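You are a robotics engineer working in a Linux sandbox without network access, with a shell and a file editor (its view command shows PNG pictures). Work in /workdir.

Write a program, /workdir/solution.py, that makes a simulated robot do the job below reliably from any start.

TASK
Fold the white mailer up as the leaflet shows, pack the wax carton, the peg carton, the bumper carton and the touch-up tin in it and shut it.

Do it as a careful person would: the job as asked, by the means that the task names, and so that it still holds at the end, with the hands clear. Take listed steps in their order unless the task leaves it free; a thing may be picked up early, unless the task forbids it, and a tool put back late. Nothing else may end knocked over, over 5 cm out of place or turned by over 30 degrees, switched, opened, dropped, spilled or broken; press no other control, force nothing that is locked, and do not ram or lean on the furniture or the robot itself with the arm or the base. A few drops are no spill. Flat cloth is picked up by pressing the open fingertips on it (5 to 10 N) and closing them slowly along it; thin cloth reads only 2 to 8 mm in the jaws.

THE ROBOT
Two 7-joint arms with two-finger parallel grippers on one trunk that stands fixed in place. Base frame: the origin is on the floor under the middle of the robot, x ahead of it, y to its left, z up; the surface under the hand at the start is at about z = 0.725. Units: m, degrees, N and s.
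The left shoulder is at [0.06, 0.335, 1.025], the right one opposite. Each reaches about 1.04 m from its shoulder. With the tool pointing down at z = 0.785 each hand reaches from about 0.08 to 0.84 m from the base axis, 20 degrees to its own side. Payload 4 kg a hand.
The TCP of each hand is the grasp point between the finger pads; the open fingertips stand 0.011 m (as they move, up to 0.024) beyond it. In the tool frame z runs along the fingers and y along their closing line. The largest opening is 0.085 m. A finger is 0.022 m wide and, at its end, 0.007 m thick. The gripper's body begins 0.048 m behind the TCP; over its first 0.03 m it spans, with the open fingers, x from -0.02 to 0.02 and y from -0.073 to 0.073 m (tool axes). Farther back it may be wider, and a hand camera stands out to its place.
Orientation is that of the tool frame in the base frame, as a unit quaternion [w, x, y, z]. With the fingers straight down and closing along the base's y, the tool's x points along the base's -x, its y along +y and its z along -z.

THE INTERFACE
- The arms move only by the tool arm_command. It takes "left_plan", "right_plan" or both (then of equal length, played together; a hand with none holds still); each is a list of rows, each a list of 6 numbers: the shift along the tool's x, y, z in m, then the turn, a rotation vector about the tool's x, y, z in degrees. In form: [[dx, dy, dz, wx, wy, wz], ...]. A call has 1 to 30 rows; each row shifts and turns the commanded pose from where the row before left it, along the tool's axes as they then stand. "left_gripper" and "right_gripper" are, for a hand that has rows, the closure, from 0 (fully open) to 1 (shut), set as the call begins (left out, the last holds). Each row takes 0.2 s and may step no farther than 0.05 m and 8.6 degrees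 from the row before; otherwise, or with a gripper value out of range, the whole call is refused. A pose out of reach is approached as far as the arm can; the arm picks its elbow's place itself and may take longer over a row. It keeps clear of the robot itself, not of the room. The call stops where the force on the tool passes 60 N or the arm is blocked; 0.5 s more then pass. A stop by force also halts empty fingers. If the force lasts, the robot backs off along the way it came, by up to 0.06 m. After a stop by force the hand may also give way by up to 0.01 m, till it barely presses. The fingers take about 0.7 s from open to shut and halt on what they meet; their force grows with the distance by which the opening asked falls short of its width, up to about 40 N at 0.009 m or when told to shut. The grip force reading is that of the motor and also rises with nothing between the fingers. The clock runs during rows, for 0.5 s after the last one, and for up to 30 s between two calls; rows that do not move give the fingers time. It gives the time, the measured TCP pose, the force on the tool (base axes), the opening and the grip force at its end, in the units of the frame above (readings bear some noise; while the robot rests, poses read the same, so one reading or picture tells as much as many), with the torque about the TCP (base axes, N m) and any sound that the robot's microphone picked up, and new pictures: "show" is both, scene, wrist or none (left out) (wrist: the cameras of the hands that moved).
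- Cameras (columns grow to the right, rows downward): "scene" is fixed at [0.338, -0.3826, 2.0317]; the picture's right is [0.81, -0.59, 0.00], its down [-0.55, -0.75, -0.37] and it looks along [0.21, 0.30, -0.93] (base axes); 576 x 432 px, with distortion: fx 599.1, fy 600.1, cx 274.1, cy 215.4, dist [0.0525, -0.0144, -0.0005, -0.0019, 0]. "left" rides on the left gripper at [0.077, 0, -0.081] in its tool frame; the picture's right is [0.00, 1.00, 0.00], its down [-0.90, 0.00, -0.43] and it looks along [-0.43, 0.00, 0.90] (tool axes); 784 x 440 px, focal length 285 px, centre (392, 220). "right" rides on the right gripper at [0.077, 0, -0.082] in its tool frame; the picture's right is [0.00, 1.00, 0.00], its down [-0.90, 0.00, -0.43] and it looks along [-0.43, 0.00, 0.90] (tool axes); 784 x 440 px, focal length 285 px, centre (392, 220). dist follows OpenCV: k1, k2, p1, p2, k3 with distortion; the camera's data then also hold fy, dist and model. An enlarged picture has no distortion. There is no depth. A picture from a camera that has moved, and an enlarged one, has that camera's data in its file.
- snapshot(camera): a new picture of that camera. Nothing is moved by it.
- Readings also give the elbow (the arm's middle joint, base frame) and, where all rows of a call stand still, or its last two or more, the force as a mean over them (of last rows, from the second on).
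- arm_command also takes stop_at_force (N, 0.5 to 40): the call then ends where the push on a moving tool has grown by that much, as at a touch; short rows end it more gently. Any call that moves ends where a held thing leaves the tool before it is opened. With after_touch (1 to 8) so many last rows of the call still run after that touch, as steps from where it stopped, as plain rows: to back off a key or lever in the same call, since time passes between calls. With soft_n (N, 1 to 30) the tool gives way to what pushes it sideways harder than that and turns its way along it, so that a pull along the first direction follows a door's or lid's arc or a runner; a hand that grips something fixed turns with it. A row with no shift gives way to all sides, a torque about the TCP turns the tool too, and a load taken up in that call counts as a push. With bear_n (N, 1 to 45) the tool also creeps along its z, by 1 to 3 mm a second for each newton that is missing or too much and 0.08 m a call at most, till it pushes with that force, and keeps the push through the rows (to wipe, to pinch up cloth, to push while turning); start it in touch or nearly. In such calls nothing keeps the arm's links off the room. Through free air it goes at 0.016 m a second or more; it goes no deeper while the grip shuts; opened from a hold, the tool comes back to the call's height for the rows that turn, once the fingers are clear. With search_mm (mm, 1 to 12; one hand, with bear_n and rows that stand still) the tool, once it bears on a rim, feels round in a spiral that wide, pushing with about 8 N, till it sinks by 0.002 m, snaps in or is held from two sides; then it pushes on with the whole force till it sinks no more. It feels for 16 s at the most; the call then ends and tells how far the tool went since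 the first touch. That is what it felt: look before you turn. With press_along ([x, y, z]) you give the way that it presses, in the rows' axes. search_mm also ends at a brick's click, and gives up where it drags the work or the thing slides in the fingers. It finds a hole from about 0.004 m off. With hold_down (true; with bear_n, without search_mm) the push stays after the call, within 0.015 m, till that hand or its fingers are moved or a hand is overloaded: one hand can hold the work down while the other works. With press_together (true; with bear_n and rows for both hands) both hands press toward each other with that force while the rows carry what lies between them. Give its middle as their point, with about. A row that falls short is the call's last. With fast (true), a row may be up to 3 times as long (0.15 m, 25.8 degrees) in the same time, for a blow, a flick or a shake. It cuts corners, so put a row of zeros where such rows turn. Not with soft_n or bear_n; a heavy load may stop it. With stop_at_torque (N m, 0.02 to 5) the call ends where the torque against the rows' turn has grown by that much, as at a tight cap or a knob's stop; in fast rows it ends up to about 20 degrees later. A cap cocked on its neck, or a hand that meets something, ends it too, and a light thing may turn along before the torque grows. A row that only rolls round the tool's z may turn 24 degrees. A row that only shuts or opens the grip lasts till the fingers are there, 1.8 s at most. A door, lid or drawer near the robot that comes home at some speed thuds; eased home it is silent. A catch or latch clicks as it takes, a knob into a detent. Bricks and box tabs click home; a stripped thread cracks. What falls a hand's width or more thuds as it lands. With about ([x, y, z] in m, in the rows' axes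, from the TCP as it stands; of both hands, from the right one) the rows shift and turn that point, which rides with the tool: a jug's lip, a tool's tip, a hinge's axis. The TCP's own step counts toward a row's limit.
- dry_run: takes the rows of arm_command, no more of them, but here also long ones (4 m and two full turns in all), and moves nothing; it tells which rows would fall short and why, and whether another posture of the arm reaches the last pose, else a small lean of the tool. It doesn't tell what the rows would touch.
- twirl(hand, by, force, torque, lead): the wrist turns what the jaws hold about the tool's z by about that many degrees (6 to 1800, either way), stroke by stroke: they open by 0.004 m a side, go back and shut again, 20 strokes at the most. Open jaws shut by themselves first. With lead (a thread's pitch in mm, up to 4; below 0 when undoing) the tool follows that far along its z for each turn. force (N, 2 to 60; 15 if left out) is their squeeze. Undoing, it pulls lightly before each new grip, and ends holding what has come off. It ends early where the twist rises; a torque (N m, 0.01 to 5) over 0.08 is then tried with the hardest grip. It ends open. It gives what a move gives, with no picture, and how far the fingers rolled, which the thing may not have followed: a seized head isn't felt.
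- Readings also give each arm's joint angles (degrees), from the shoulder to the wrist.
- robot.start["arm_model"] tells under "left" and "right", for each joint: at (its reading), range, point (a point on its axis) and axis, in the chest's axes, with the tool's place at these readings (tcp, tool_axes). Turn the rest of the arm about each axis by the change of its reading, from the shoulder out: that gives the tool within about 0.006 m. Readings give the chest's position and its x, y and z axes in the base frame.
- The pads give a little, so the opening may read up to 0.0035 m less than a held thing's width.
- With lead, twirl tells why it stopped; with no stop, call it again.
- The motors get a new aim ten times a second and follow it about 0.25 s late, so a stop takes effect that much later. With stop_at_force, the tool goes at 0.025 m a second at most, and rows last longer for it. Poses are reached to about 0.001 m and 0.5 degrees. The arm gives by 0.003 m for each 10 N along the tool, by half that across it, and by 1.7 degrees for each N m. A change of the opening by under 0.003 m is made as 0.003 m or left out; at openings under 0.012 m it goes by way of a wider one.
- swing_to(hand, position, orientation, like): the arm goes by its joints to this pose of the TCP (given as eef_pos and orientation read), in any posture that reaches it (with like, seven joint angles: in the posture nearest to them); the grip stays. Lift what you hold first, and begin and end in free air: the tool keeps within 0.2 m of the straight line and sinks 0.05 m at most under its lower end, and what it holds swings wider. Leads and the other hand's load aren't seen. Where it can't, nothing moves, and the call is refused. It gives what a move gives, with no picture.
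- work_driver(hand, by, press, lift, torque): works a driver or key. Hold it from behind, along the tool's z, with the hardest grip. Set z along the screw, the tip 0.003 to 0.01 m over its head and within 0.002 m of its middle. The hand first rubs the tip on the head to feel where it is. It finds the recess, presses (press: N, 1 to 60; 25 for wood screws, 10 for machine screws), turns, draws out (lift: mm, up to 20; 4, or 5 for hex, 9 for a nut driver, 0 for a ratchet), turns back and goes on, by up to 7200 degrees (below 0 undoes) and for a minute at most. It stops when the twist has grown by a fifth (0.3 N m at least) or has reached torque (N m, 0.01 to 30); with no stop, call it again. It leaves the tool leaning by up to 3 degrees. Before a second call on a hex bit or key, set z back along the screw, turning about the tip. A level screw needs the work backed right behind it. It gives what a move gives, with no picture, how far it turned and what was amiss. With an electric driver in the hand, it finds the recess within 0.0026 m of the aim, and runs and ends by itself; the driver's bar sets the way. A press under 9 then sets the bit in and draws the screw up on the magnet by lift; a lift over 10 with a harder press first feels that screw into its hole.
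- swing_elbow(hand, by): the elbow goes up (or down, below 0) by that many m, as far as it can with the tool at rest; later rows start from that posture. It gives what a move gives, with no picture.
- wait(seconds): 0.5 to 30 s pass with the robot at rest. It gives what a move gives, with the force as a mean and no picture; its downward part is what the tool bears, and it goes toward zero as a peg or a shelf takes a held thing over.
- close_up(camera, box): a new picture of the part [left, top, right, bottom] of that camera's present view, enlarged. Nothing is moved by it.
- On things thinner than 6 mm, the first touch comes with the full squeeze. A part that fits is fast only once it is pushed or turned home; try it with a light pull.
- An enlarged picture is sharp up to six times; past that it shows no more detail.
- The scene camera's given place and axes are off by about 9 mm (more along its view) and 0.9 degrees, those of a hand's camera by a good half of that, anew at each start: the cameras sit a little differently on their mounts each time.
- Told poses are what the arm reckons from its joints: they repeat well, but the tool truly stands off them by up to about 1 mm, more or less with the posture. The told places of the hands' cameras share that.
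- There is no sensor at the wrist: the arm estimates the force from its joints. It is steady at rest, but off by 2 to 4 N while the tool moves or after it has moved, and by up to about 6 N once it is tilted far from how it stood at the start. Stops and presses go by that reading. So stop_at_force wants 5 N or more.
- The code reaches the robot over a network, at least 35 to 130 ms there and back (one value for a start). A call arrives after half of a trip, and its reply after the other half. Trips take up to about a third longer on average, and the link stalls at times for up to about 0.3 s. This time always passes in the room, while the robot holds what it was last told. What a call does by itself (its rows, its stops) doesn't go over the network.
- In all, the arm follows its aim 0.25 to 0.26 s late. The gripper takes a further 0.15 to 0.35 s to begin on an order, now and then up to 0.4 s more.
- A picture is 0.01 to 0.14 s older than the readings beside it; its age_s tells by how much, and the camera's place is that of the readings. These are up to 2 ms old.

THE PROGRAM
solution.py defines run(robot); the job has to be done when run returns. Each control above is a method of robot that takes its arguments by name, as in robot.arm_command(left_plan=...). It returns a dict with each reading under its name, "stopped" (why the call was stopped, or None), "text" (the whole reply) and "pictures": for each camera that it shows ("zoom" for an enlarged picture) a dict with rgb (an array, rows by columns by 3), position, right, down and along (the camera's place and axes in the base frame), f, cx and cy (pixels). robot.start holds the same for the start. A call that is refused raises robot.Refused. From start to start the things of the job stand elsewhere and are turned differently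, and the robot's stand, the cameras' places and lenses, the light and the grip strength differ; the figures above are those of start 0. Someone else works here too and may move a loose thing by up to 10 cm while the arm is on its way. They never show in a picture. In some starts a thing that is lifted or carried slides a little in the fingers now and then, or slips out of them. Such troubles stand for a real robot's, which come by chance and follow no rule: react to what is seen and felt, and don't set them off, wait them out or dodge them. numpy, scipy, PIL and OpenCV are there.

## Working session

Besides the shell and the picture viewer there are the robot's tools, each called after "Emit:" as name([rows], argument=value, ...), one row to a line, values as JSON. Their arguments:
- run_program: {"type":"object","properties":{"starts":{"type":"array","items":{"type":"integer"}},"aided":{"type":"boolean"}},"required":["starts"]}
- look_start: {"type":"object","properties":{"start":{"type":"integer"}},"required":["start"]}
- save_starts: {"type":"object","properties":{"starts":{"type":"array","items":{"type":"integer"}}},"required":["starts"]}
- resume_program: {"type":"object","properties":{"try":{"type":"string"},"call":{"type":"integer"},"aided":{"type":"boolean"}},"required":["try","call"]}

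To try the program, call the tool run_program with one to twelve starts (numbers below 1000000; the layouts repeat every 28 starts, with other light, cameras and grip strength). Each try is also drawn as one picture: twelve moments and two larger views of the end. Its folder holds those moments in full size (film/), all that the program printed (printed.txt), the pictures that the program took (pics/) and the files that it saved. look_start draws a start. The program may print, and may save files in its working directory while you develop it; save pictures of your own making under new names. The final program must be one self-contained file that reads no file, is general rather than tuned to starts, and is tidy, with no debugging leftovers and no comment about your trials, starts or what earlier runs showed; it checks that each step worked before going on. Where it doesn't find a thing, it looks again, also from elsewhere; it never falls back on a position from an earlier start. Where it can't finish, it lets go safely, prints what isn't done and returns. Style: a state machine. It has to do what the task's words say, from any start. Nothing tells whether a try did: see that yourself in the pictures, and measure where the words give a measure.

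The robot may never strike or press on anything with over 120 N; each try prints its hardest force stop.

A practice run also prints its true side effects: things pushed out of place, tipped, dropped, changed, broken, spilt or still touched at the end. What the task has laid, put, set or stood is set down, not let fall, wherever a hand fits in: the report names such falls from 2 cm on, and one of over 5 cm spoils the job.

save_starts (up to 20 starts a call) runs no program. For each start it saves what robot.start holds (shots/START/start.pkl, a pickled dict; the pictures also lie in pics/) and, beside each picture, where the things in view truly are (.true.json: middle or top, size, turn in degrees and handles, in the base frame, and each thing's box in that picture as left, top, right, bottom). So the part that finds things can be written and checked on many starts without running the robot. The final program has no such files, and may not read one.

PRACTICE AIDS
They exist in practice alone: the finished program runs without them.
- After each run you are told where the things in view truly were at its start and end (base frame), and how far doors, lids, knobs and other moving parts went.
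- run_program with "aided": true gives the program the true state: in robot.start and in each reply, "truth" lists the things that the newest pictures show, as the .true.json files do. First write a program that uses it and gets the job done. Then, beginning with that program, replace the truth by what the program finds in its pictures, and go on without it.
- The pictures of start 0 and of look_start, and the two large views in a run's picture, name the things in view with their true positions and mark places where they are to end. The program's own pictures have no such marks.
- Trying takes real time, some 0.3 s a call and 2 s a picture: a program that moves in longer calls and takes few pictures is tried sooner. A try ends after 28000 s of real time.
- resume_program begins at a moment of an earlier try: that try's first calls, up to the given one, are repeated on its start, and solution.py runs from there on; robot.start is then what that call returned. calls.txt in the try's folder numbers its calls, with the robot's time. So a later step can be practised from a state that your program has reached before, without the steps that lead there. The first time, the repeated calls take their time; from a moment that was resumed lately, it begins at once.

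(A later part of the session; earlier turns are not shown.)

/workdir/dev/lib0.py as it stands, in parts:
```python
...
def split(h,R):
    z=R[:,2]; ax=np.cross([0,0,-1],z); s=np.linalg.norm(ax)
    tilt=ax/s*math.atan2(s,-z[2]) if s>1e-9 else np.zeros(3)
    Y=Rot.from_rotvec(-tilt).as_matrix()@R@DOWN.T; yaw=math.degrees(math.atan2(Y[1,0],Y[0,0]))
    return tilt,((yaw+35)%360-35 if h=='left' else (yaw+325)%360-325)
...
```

View /tmp/a.png

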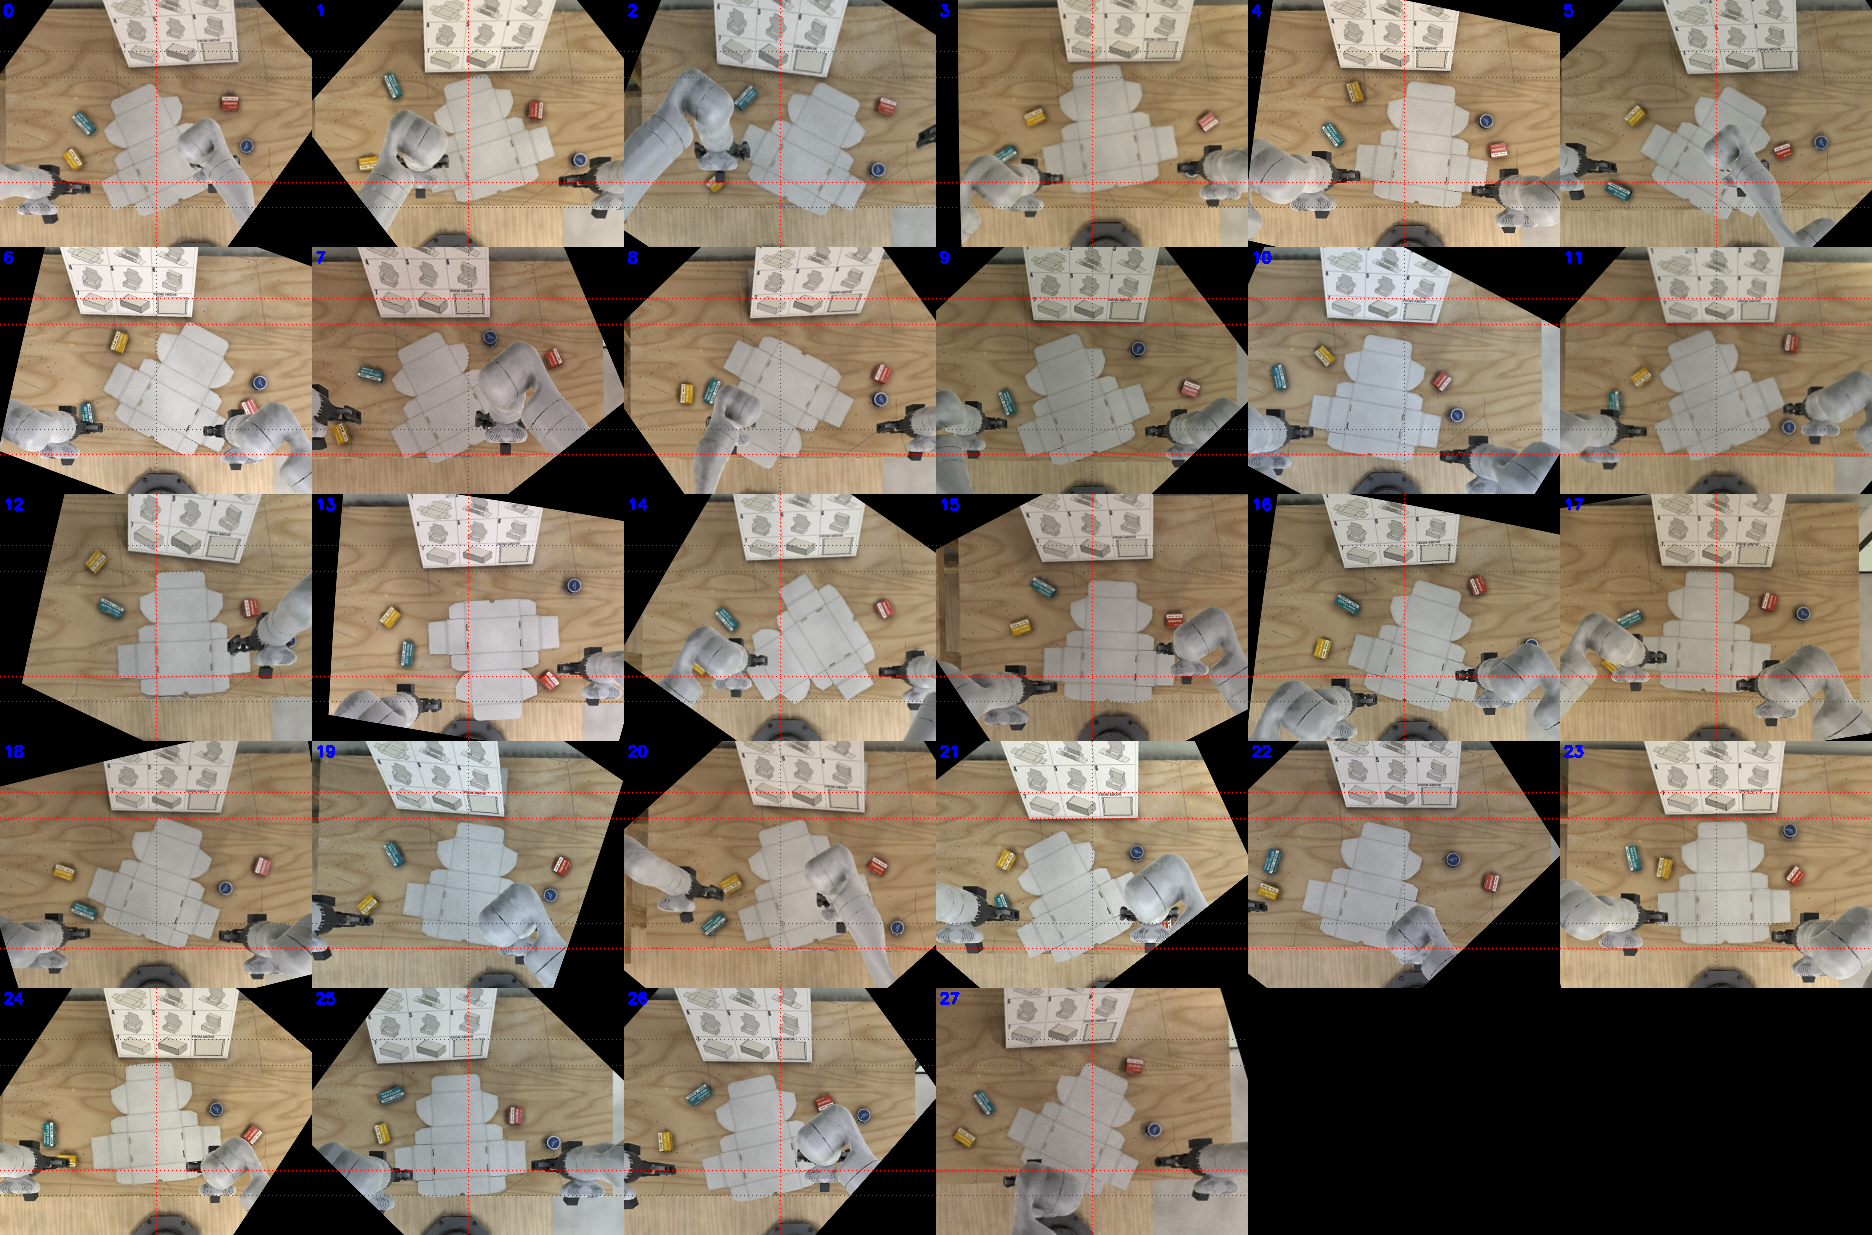

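```bash
cd /workdir; ls; ls dev; ls runs | tail -5; cat dev/lib0.py; cat dev/e5.py; cat dev/mk.sh dev/last.sh dev/mont.py
```

```text
__pycache__
dev
pics
runs
shots
solution.py
start0
e1.py
e2.py
e3.py
e4.py
e5.py
last.sh
lib0.py
log.txt
mk.sh
mont.py
rect.py
t1.py
t2.py
t3.py
011_start23
012_start23
013_start23
014_start23
015_start23
import json, time, math
import numpy as np, cv2
from scipy.spatial.transform import Rotation as Rot
np.set_printoptions(precision=4, suppress=True, linewidth=160)
HANDS=('left','right')
def unit(v):
    v=np.asarray(v,float); return v/np.linalg.norm(v)
def rot(axis,deg): return Rot.from_rotvec(unit(axis)*math.radians(deg)).as_matrix()
def pose(p,R):
    T=np.eye(4); T[:3,:3]=R; T[:3,3]=p; return T
def frame(z,y):
    z=unit(z); y=np.asarray(y,float); y=unit(y-z*(y@z)); return np.column_stack([np.cross(y,z),y,z])
def frame_zx(z,x):
    z=unit(z); x=np.asarray(x,float); x=unit(x-z*(x@z)); return np.column_stack([x,np.cross(z,x),z])
def q2R(q): return Rot.from_quat([q[1],q[2],q[3],q[0]]).as_matrix()
def R2q(R):
    q=Rot.from_matrix(R).as_quat(); return [float(q[3]),float(q[0]),float(q[1]),float(q[2])]
def row(A,B):
    d=A[:3,:3].T@(B[:3,3]-A[:3,3]); w=np.degrees(Rot.from_matrix(A[:3,:3].T@B[:3,:3]).as_rotvec())
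    return [float(v) for v in (*d,*w)]
def blend(A,B,s):
    w=Rot.from_matrix(A[:3,:3].T@B[:3,:3]).as_rotvec()
    return pose(A[:3,3]+(B[:3,3]-A[:3,3])*s, A[:3,:3]@Rot.from_rotvec(w*s).as_matrix())
def nsteps(A,B,step,turn):
    r=row(A,B); return max(1,math.ceil(np.linalg.norm(r[:3])/step-1e-6),math.ceil(np.linalg.norm(r[3:])/turn-1e-6))
class Bot:
    def __init__(s,robot):
        s.r=robot; s.last=robot.start; s.truth=robot.start.get('truth')
        s.cmd={h:s.meas(h) for h in HANDS}; s.arm=arms(robot.start) if 'arm_model' in robot.start else None
    def meas(s,h): return pose(s.last[h+'_eef_pos'],q2R(s.last[h+'_orientation']))
    def took(s,r):
        if 'left_eef_pos' in r: s.last=r
        if r.get('truth'): s.truth=r['truth']
        return r
    def move(s,left=None,right=None,step=0.04,turn=8,grip=None,show=None,hold=0,**kw):
        way={h:([w] if isinstance(w,np.ndarray) and w.ndim==2 else list(w)) for h,w in (('left',left),('right',right)) if w is not None}
        n=max(len(w) for w in way.values())
        pts={h:[] for h in way}; cur={h:s.cmd[h] for h in way}
        for i in range(n):
            tg={h:w[min(i,len(w)-1)] for h,w in way.items()}
            k=max(nsteps(cur[h],tg[h],step,turn) for h in way)
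            for h in way:
                pts[h]+=[blend(cur[h],tg[h],(j+1)/k) for j in range(k)]; cur[h]=tg[h]
        for h in way: pts[h]+=[pts[h][-1]]*hold
        N=len(next(iter(pts.values())))
        for i in range(0,N,30):
            a=dict(kw)
            for h in way:
                seq=[s.cmd[h]]+pts[h][i:i+30]
                a[h+'_plan']=[row(x,y) for x,y in zip(seq,seq[1:])]
                if grip and h in grip and i==0: a[h+'_gripper']=grip[h]
            if show and i+30>=N: a['show']=show
            r=s.took(s.r.arm_command(**a))
            for h in way: s.cmd[h]=pts[h][min(i+29,N-1)]
            if r['stopped']:
                log('  stopped:',r['stopped'][:70])
                for h in way: s.cmd[h]=s.meas(h)
                break
        return r
    def err(s,h): return np.array(row(s.cmd[h],s.meas(h)))
    def thing(s,n):
        for t in s.truth or []:
            if t['name']==n: return t
    def angles(s):
        return {t['name'].replace('white mailer ',''):t['now'] for t in s.truth or [] if 'now' in t}
def project(pic,P):
    d=np.asarray(P,float)-pic['position']; x=d@pic['right']/(d@pic['along']); y=d@pic['down']/(d@pic['along'])
    if 'dist' in pic:
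        k1,k2,p1,p2,k3=pic['dist']; r2=x*x+y*y; g=1+k1*r2+k2*r2**2+k3*r2**3
        x,y=x*g+2*p1*x*y+p2*(r2+2*x*x), y*g+p1*(r2+2*y*y)+2*p2*x*y
    return np.stack([pic['cx']+pic['f']*x,pic['cy']+pic.get('fy',pic['f'])*y],-1)
DOWN=frame([0,0,-1],[0,1,0])
class Arm:
    def __init__(s,model,chest):
        s.at=np.radians(model['at']); s.lim=np.radians(model['range'])
        s.pt=np.array(model['point'])+chest; s.ax=np.array([unit(a) for a in model['axis']])
        s.T0=pose(np.array(model['tcp'])+chest,Rot.from_matrix(np.array(model['tool_axes']).T).as_matrix())
        s.K=np.array([[[0,-a[2],a[1]],[a[2],0,-a[0]],[-a[1],a[0],0]] for a in s.ax]); s.K2=s.K@s.K
    def fk(s,q):
        d=q-s.at; Rs=np.eye(3)+np.sin(d)[:,None,None]*s.K+(1-np.cos(d))[:,None,None]*s.K2
        R=np.eye(3); t=np.zeros(3); P=np.empty((7,3)); A=np.empty((7,3))
        for i in range(7):
            P[i]=R@s.pt[i]+t; A[i]=R@s.ax[i]
            R=R@Rs[i]; t=P[i]-R@s.pt[i]
        return pose(t,R)@s.T0,P,A
    def ik(s,T,q,iters=60,pull=0.15):
        q=np.array(q,float); mid=s.lim.mean(1); half=(s.lim[:,1]-s.lim[:,0])/2
        for k in range(iters):
            F,P,A=s.fk(q)
            e=np.r_[T[:3,3]-F[:3,3],0.3*cv2.Rodrigues(T[:3,:3]@F[:3,:3].T)[0].ravel()]
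            J=np.vstack([np.cross(A,F[:3,3]-P).T,0.3*A.T])
            Ji=J.T@np.linalg.inv(J@J.T+1e-4*np.eye(6))
            u=(q-mid)/half; dq=Ji@e
            if k<iters-6: dq+=(np.eye(7)-Ji@J)@(-pull*u**7*3)
            m=np.abs(dq).max()
            q=np.clip(q+dq*min(1,0.3/max(m,1e-9)),s.lim[:,0],s.lim[:,1])
            if m<2e-4: break
        return q,np.linalg.norm(e)
def arms(start): return {h:Arm(start['arm_model'][h],np.array(start['chest position'])) for h in HANDS}
def swing(b,h,T,seeds=()):
    a=b.arm[h]; q0=np.radians(b.last[h+'_joint angles']); best=None
    for q7 in (q0[6],-2.,0.,2.):
        qs=a.at.copy(); qs[6]=q7
        q,e=a.ik(T,qs); mg=np.minimum(q-a.lim[:,0],a.lim[:,1]-q).min()
        c=e*100-min(mg,.5)+.3*np.abs(q-q0)[:6].sum()+(1 if q[5]<0 else 0)
        if best is None or c<best[0]: best=(c,q)
    r=b.took(b.r.swing_to(hand=h,position=[float(v) for v in T[:3,3]],orientation=R2q(T[:3,:3]),like=[float(v) for v in np.degrees(best[1])]))
    b.cmd[h]=T if not r['stopped'] else b.meas(h)
    return r
TABLE=.725
def tipz(w): return float(np.interp(w,[0,.02,.043,.064,.085],[.024,.0238,.0215,.0172,.011]))
LOG=open('log.txt','w')
def log(*a): print(*a,file=LOG,flush=True)
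def mailer(b):
    m=b.thing('white mailer'); c=np.array(m['centre']); yaw=m['yaw']
    pts=[];
    ref={'left inner wall':(-.2167,0),'right inner wall':(.2167,0),'left wall top':(-.18,0),'right wall top':(.18,0),'left front ear':(-.135,-.0993),'right front ear':(.135,-.0993)}
    return pose([c[0],c[1],TABLE],rot([0,0,1],yaw))
def at(M,tip,z,x,off=(0,0,.024)):
    R=frame_zx(z,x); return M@pose(np.array(tip)*1e-3-R@np.array(off),R)
def lean(deg,az):
    t,a=math.radians(deg),math.radians(az); return np.array([-math.sin(t)*math.cos(a),-math.sin(t)*math.sin(a),-math.cos(t)])
def state(b,tag='',cam='scene'):
    b.took(b.r.snapshot(camera=cam)); m=b.thing('white mailer')
    log(tag,m and (m['centre'],m['yaw'],m['tilt']),{k:v for k,v in b.angles().items() if abs(v)>.5},'F',b.last['left_ft_force'],b.last['right_ft_force'])
def zoom(b,M,tag='',c=(0,60,30),w=.24):
    sc=b.scene; P=(M@np.r_[np.array(c)*1e-3,1])[:3]; u=project(sc,P); k=w*sc['f']/((P-sc['position'])@sc['along'])
    box=[max(0,u[0]-k*1.33),max(0,u[1]-k),min(576,u[0]+k*1.33),min(432,u[1]+k)]
    b.took(b.r.close_up(camera='scene',box=[int(v) for v in box])); m=b.thing('white mailer')
    log(tag,m and (m['centre'],m['yaw'],m['tilt']),{k:v for k,v in b.angles().items() if abs(v)>.5},'F',b.last['left_ft_force'],b.last['right_ft_force'])
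def tip_in(b,h,M,off=(0,0,.024)): return ((np.linalg.inv(M)@b.meas(h))@np.r_[off,1])[:3]*1000
def shifted(T,d): T=T.copy(); T[:3,3]+=d; return T
def split(h,R):
    z=R[:,2]; ax=np.cross([0,0,-1],z); s=np.linalg.norm(ax)
    tilt=ax/s*math.atan2(s,-z[2]) if s>1e-9 else np.zeros(3)
    Y=Rot.from_rotvec(-tilt).as_matrix()@R@DOWN.T; yaw=math.degrees(math.atan2(Y[1,0],Y[0,0]))
    return tilt,((yaw+35)%360-35 if h=='left' else (yaw+325)%360-325)
def way(h,A,B,n=None):
    (t0,y0),(t1,y1)=split(h,A[:3,:3]),split(h,B[:3,:3])
    n=n or max(1,math.ceil((abs(y1-y0)+np.degrees(np.linalg.norm(t1-t0)))/8),math.ceil(np.linalg.norm(A[:3,3]-B[:3,3])/.04))
    return [pose(A[:3,3]+(B[:3,3]-A[:3,3])*s,Rot.from_rotvec(t0+(t1-t0)*s).as_matrix()@rot([0,0,1],y0+(y1-y0)*s)@DOWN) for s in np.arange(1,n+1)/n]
def travel(b,left=None,right=None,**kw):
    tg={h:T for h,T in (('left',left),('right',right)) if T is not None}
    n=max(len(way(h,b.cmd[h],T)) for h,T in tg.items())
    r=b.move(**{h:way(h,b.cmd[h],T,n) for h,T in tg.items()},step=.049,turn=8.5,**kw)
    for h in tg:
        e=b.err(h)
        if np.linalg.norm(e[:3])>.004 or np.linalg.norm(e[3:])>2:
            log('SHORT',h,e,b.last[h+'_joint angles'],[l for l in r['text'].split('\n') if 'reach' in l or 'short' in l]); raise SystemExit
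    return r
def hold(b,h,n=15):
    return b.move(**{h:b.cmd[h]},hold=3,bear_n=n,hold_down=True,press_along=[float(v) for v in b.cmd[h][:3,:3].T@[0,0,-1]])
def run(robot):
    b=Bot(robot); M=mailer(b); b.scene=robot.start['pictures']['scene']
    R=lambda z: at(M,[10,85,z],lean(40,0),[-1,0,0],off=(-.011,0,.011))
    W=.043; S=W/2+.0035; tz=.0212
    def P(A,B,tilt=0,Xc=-45):
        # A, B: (Y,z) of the leading tip corners of the two fingers
        dy,dz=(B[0]-A[0])*1e-3,(B[1]-A[1])*1e-3
        y=np.array([math.sqrt(4*S*S-dy*dy-dz*dz),dy,dz])
        Rm=frame(np.cross(np.cross(y,lean(tilt,-90)),y),y)
        mid=np.array([Xc,(A[0]+B[0])/2,(A[1]+B[1])/2])*1e-3
        return M@pose(mid-Rm@[.011,0,tz],Rm)
    def rep(t):
        lag=(np.linalg.inv(M)@(b.cmd['left']-b.meas('left'))@[.011,0,tz,1])[:3]*1000
        zoom(b,M,f"{t} lag {lag.round(1)} F {(M[:3,:3].T@b.last['left_ft_force']).round(1)}",w=.17,c=(0,-30,30))
    travel(b,left=P((-150,200),(-150,200)),right=R(200),grip={'left':.5,'right':0})
    b.move(left=P((-142,4),(-148,5)),right=R(6),hold=2)
    r=hold(b,'right',30)
    b.move(left=P((-142,-1),(-148,1)),hold=1)
    b.move(left=P((-127,-1),(-140,1)),step=.004,hold=1); rep('push')
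    b.move(left=P((-126.5,11),(-139,1.5)),step=.003,turn=3); rep('A up')
    b.move(left=[P((-126.5,11),(-127,1.5)),P((-138,11),(-126,1.5))],step=.003,turn=3); rep('B in')
    def edge(t,tilt,d=7,s=9):
        t=math.radians(t); f=math.radians(tilt)
        return (-66.6-(68.4-d)*math.cos(t)-1.5*math.sin(t)+s*math.sin(f),1.5+68.4*math.sin(t)-1.5*math.cos(t)-s*math.cos(f)+2)
    def face(t,r=52):
        t=math.radians(t); return (-66.6-r*math.cos(t)-1.5*math.sin(t),1.5+r*math.sin(t)-1.5*math.cos(t))
    e=edge(13,8); b.move(left=P((e[0]-10,e[1]),e,8),step=.003,turn=3)
    e=edge(16,12); b.move(left=P(e,e,12),step=.003,turn=3); rep('16')
    b.move(left=[P(edge(t,f,d),edge(t,f,d),f) for t,f,d in ((20,20,6),(25,28,5),(30,35,4),(35,35,4),(40,35,4),(45,35,4))],step=.004,turn=4); rep('45')
    e=edge(5,10,-10); b.move(left=[P(edge(t,f,0),edge(t,f,0),f) for t,f in ((35,35),(25,30),(15,12))]+[P((-150,6),(-150,6),10)],step=.01); rep('rel 45')
    for top in (90,120,145):
        t0=b.angles().get('front wall',0)
        if t0<12: break
        z=max(1,min(face(t0)[1]-8,40)); b.move(left=P((-150,z),(-150,z),0))
        b.move(left=[P(edge(t,f,3),edge(t,f,3),f) for t,f in [(t,min(35,(t-10)*2)) for t in range(int(t0),56,5)]]+[P(face(t),face(t),f) for t,f in [(t,np.interp(t,[60,120],[35,0])) for t in range(max(60,int(t0)),top+1,5)]],hold=2); rep(f'{top}')
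        b.move(left=[P(face(t),face(t),f) for t,f in [(t,np.interp(t,[60,120],[35,0])) for t in range(top,59,-10)]]+[P((-150,35),(-150,35),25)],hold=2); rep(f'rel {top}')
    robot.wait(seconds=20); rep('waited')
#!/bin/bash
cd /workdir/dev; cat "$@" > ../solution.py; python3 -m py_compile ../solution.py && echo built
#!/bin/bash
ls -d /workdir/runs/* | sort -V | tail -1
import sys,glob
from PIL import Image, ImageDraw
def mont(files,out,cols=3,scale=1):
    ims=[Image.open(f).convert('RGB') for f in files]
    w=max(i.size[0] for i in ims); h=max(i.size[1] for i in ims)
    rows=(len(ims)+cols-1)//cols
    W=Image.new('RGB',(w*cols,h*rows))
    for k,(i,f) in enumerate(zip(ims,files)):
        ImageDraw.Draw(i).text((3,3),f.split('/')[-1],fill=(255,0,0))
        W.paste(i,((k%cols)*w,(k//cols)*h))
    if scale!=1: W=W.resize((int(W.size[0]*scale),int(W.size[1]*scale)),Image.LANCZOS)
    W.save(out)
if __name__=='__main__':
    mont(sys.argv[3:],'/tmp/a.png',int(sys.argv[1]),float(sys.argv[2]))
```

View /workdir/start0/pics/000_scene.png

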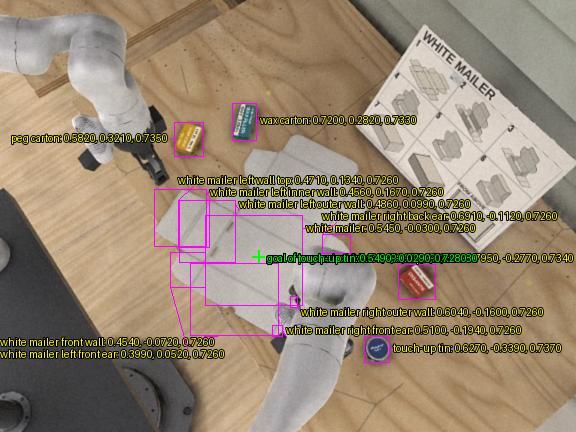

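```bash
cd /workdir; python3 -c "
import mujoco,pickle,json,numpy as np
print(mujoco.__version__)
s=pickle.load(open('shots/23/start.pkl','rb'))
print([k for k in s.keys()])
print(s['arm_model']['left']['range'])
import glob
for i in range(28):
    t=json.load(open(glob.glob(f'shots/{i}/pics/*scene.true.json')[0]))
    t=t if isinstance(t,list) else t.get('things',t)
    o={x['name']:x for x in t}
    print(i,' '.join(f\"{n.split()[0][:3]}({o[n]['centre'][0]:.2f},{o[n]['centre'][1]:.2f},{o[n]['yaw']:.0f})\" for n in ('white mailer','wax carton','peg carton','bumper carton','touch-up tin') if n in o))
"; cat runs/015_start23/log.txt | cut -c1-250; ls runs/015_start23
```

```text
3.10.0
['stopped', 'text', 't', 'left_eef_pos', 'left_orientation', 'left_ft_force', 'left_wrist_torque', 'left_grip_width', 'left_finger_force', 'left_joint angles', 'left_elbow', 'right_eef_pos', 'right_orientation', 'right_ft_force', 'right_wrist_torque', 'right_grip_width', 'right_finger_force', 'right_joint angles', 'right_elbow', 'chest position', 'chest axes', 'pictures', 'arm_model']
[[-175.0, 175.0], [-126.0, 126.0], [-175.0, 175.0], [2.0, 145.0], [-175.0, 175.0], [-117.0, 117.0], [-175.0, 175.0]]
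0 whi(0.55,-0.03,-66) wax(0.72,0.28,-137) peg(0.58,0.32,34) bum(0.80,-0.28,89) tou(0.63,-0.34,-21)
1 whi(0.58,-0.09,-73) wax(0.86,0.29,-156) peg(0.57,0.38,-83) bum(0.77,-0.27,-5) tou(0.58,-0.43,56)
2 whi(0.55,-0.07,-118) wax(0.81,0.14,136) peg(0.50,0.25,133) bum(0.78,-0.39,71) tou(0.53,-0.36,-3)
3 whi(0.61,-0.04,-81) wax(0.60,0.35,-59) peg(0.75,0.23,112) bum(0.72,-0.41,-55) tou(0.55,-0.34,-153)
4 whi(0.55,-0.06,-98) wax(0.68,0.27,-143) peg(0.84,0.19,-162) bum(0.62,-0.35,-82) tou(0.73,-0.30,33)
5 whi(0.55,0.04,-121) wax(0.48,0.37,64) peg(0.76,0.30,134) bum(0.62,-0.26,109) tou(0.65,-0.40,-160)
6 whi(0.59,-0.05,-118) wax(0.55,0.25,9) peg(0.83,0.14,161) bum(0.58,-0.35,-154) tou(0.68,-0.39,-162)
7 whi(0.56,0.03,-64) wax(0.72,0.35,-105) peg(0.49,0.46,21) bum(0.78,-0.35,22) tou(0.85,-0.11,-121)
8 whi(0.69,-0.01,62) wax(0.66,0.28,-22) peg(0.65,0.37,176) bum(0.72,-0.37,156) tou(0.62,-0.36,-162)
9 whi(0.56,0.04,-70) wax(0.63,0.33,-159) peg(0.51,0.49,-114) bum(0.68,-0.37,71) tou(0.83,-0.17,144)
10 whi(0.54,0.10,-100) wax(0.71,0.46,12) peg(0.79,0.29,-137) bum(0.69,-0.16,-40) tou(0.56,-0.21,36)
11 whi(0.56,-0.02,-67) wax(0.60,0.39,4) peg(0.70,0.29,-53) bum(0.84,-0.29,172) tou(0.52,-0.28,180)
12 whi(0.55,-0.12,-88) wax(0.73,0.15,64) peg(0.91,0.20,-41) bum(0.73,-0.38,-171) tou(0.61,-0.52,168)
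13 whi(0.67,-0.10,93) wax(0.59,0.23,174) peg(0.73,0.30,140) bum(0.49,-0.31,40) tou(0.85,-0.40,-179)
14 whi(0.65,-0.17,32) wax(0.71,0.21,-137) peg(0.53,0.31,51) bum(0.75,-0.39,-155) tou(0.57,-0.52,42)
15 whi(0.52,-0.08,-93) wax(0.82,0.17,60) peg(0.67,0.25,107) bum(0.69,-0.33,91) tou(0.64,-0.46,106)
16 whi(0.53,-0.03,-108) wax(0.78,0.22,58) peg(0.61,0.32,-17) bum(0.84,-0.28,-159) tou(0.61,-0.47,65)
17 whi(0.58,0.04,-94) wax(0.72,0.33,113) peg(0.54,0.40,48) bum(0.78,-0.20,164) tou(0.73,-0.33,-133)
18 whi(0.58,-0.01,-110) wax(0.56,0.26,-113) peg(0.70,0.33,70) bum(0.72,-0.42,160) tou(0.64,-0.28,-33)
19 whi(0.57,-0.00,-98) wax(0.77,0.29,-150) peg(0.58,0.38,-46) bum(0.73,-0.36,154) tou(0.62,-0.32,24)
20 whi(0.56,-0.11,-72) wax(0.49,0.23,-50) peg(0.64,0.17,-61) bum(0.72,-0.38,60) tou(0.49,-0.46,159)
21 whi(0.56,0.05,-63) wax(0.58,0.34,22) peg(0.76,0.34,-27) bum(0.52,-0.28,6) tou(0.79,-0.17,-114)
22 whi(0.55,0.15,-103) wax(0.73,0.52,-18) peg(0.62,0.53,70) bum(0.65,-0.32,-12) tou(0.74,-0.17,-82)
23 whi(0.57,-0.05,-88) wax(0.75,0.29,-166) peg(0.72,0.17,169) bum(0.69,-0.32,143) tou(0.86,-0.30,59)
24 whi(0.60,-0.00,-85) wax(0.65,0.41,0) peg(0.54,0.34,-93) bum(0.64,-0.37,-41) tou(0.74,-0.23,42)
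25 whi(0.54,0.03,-87) wax(0.79,0.29,-69) peg(0.64,0.33,-164) bum(0.71,-0.17,178) tou(0.60,-0.31,140)
26 whi(0.54,0.03,-77) wax(0.79,0.29,125) peg(0.61,0.42,-175) bum(0.76,-0.19,-68) tou(0.71,-0.34,119)
27 whi(0.58,0.07,-116) wax(0.76,0.40,-145) peg(0.63,0.47,55) bum(0.89,-0.17,82) tou(0.65,-0.24,155)
push lag [ 0.9  6.5 -1.2] F [-5.3 -8.2  5.6] ([0.573, -0.053, 0.726], -88.0, 0) {} F [-8.4, 5.0, 5.6] [-6.4, -3.4, 27.3]
A up lag [0.8 4.3 0.8] F [-0.7 -6.   3.7] ([0.575, -0.052, 0.727], -88.0, 0) {'front wall': 7.1} F [-6.0, 0.5, 3.7] [-5.6, -2.3, 28.9]
B in lag [-0.9  5.4  1. ] F [ 0.9 -5.6 -0.8] ([0.575, -0.052, 0.726], -88.0, 0) {'front wall': 6.8} F [-5.6, -1.1, -0.8] [-5.2, -2.2, 28.8]
16 lag [0.2 4.2 2.9] F [ 0.2 -5.3 -2.1] ([0.575, -0.052, 0.727], -88.0, 1) {'back wall': 0.6, 'front wall': 11.5} F [-5.3, -0.4, -2.1] [-4.8, -2.2, 29.4]
45 lag [0.6 2.6 1.8] F [-2.4 -6.5 -1.3] ([0.576, -0.052, 0.728], -88.0, 1) {'back wall': 1.1, 'front wall': 39.6, 'right outer wall': 0.6} F [-6.6, 2.2, -1.3] [-6.0, -1.9, 29.6]
rel 45 lag [0.6 0.6 0.1] F [-0.1  0.8  1.4] ([0.576, -0.052, 0.726], -88.0, 0) {'front wall': 16.5} F [0.8, 0.1, 1.4] [-5.3, -1.8, 28.7]
90 lag [-0.8  1.5  0. ] F [-1.1 -4.7  0.6] ([0.576, -0.052, 0.726], -88.0, 0) {'front wall': 83.3} F [-4.7, 0.9, 0.6] [-5.0, -1.7, 28.8]
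rel 90 lag [-0.  -0.2 -0.7] F [-1.3 -0.6  0.5] ([0.576, -0.052, 0.726], -88.0, 0) {'front wall': 41.3} F [-0.6, 1.3, 0.5] [-4.9, -1.7, 28.8]
120 lag [-0.3  0.8 -1.9] F [ 1.5 -1.6  4.5] ([0.576, -0.052, 0.726], -88.0, 0) {'front wall': 113.9} F [-1.5, -1.6, 4.5] [-5.2, -1.7, 28.5]
rel 120 lag [-0.1  0.4 -0.4] F [-1.2 -1.7  0.9] ([0.576, -0.052, 0.726], -88.0, 0) {'front wall': 58.5} F [-1.7, 1.1, 0.9] [-4.9, -1.5, 28.8]
145 lag [-0.9  1.  -4.6] F [ 0.2 -2.4  8. ] ([0.576, -0.052, 0.726], -88.0, 0) {'front wall': 137.2, 'left front ear': -4.6} F [-2.4, -0.3, 8.0] [-4.8, -1.4, 28.5]
rel 145 lag [-0.   0.2 -0.3] F [-1.6 -1.4  1.1] ([0.576, -0.052, 0.726], -88.0, 0) {'front wall': 71.6, 'left front ear': -1.0} F [-1.5, 1.5, 1.1] [-4.8, -1.5, 28.9]
waited lag [-0.   0.2 -0.3] F [-1.6 -1.4  1.1] ([0.576, -0.052, 0.726], -88.0, 0) {'front wall': 71.6, 'left front ear': -1.0} F [-1.5, 1.5, 1.1] [-4.8, -1.5, 28.9]
calls.txt
film
film.png
log.txt
pics
printed.txt
solution.py
```

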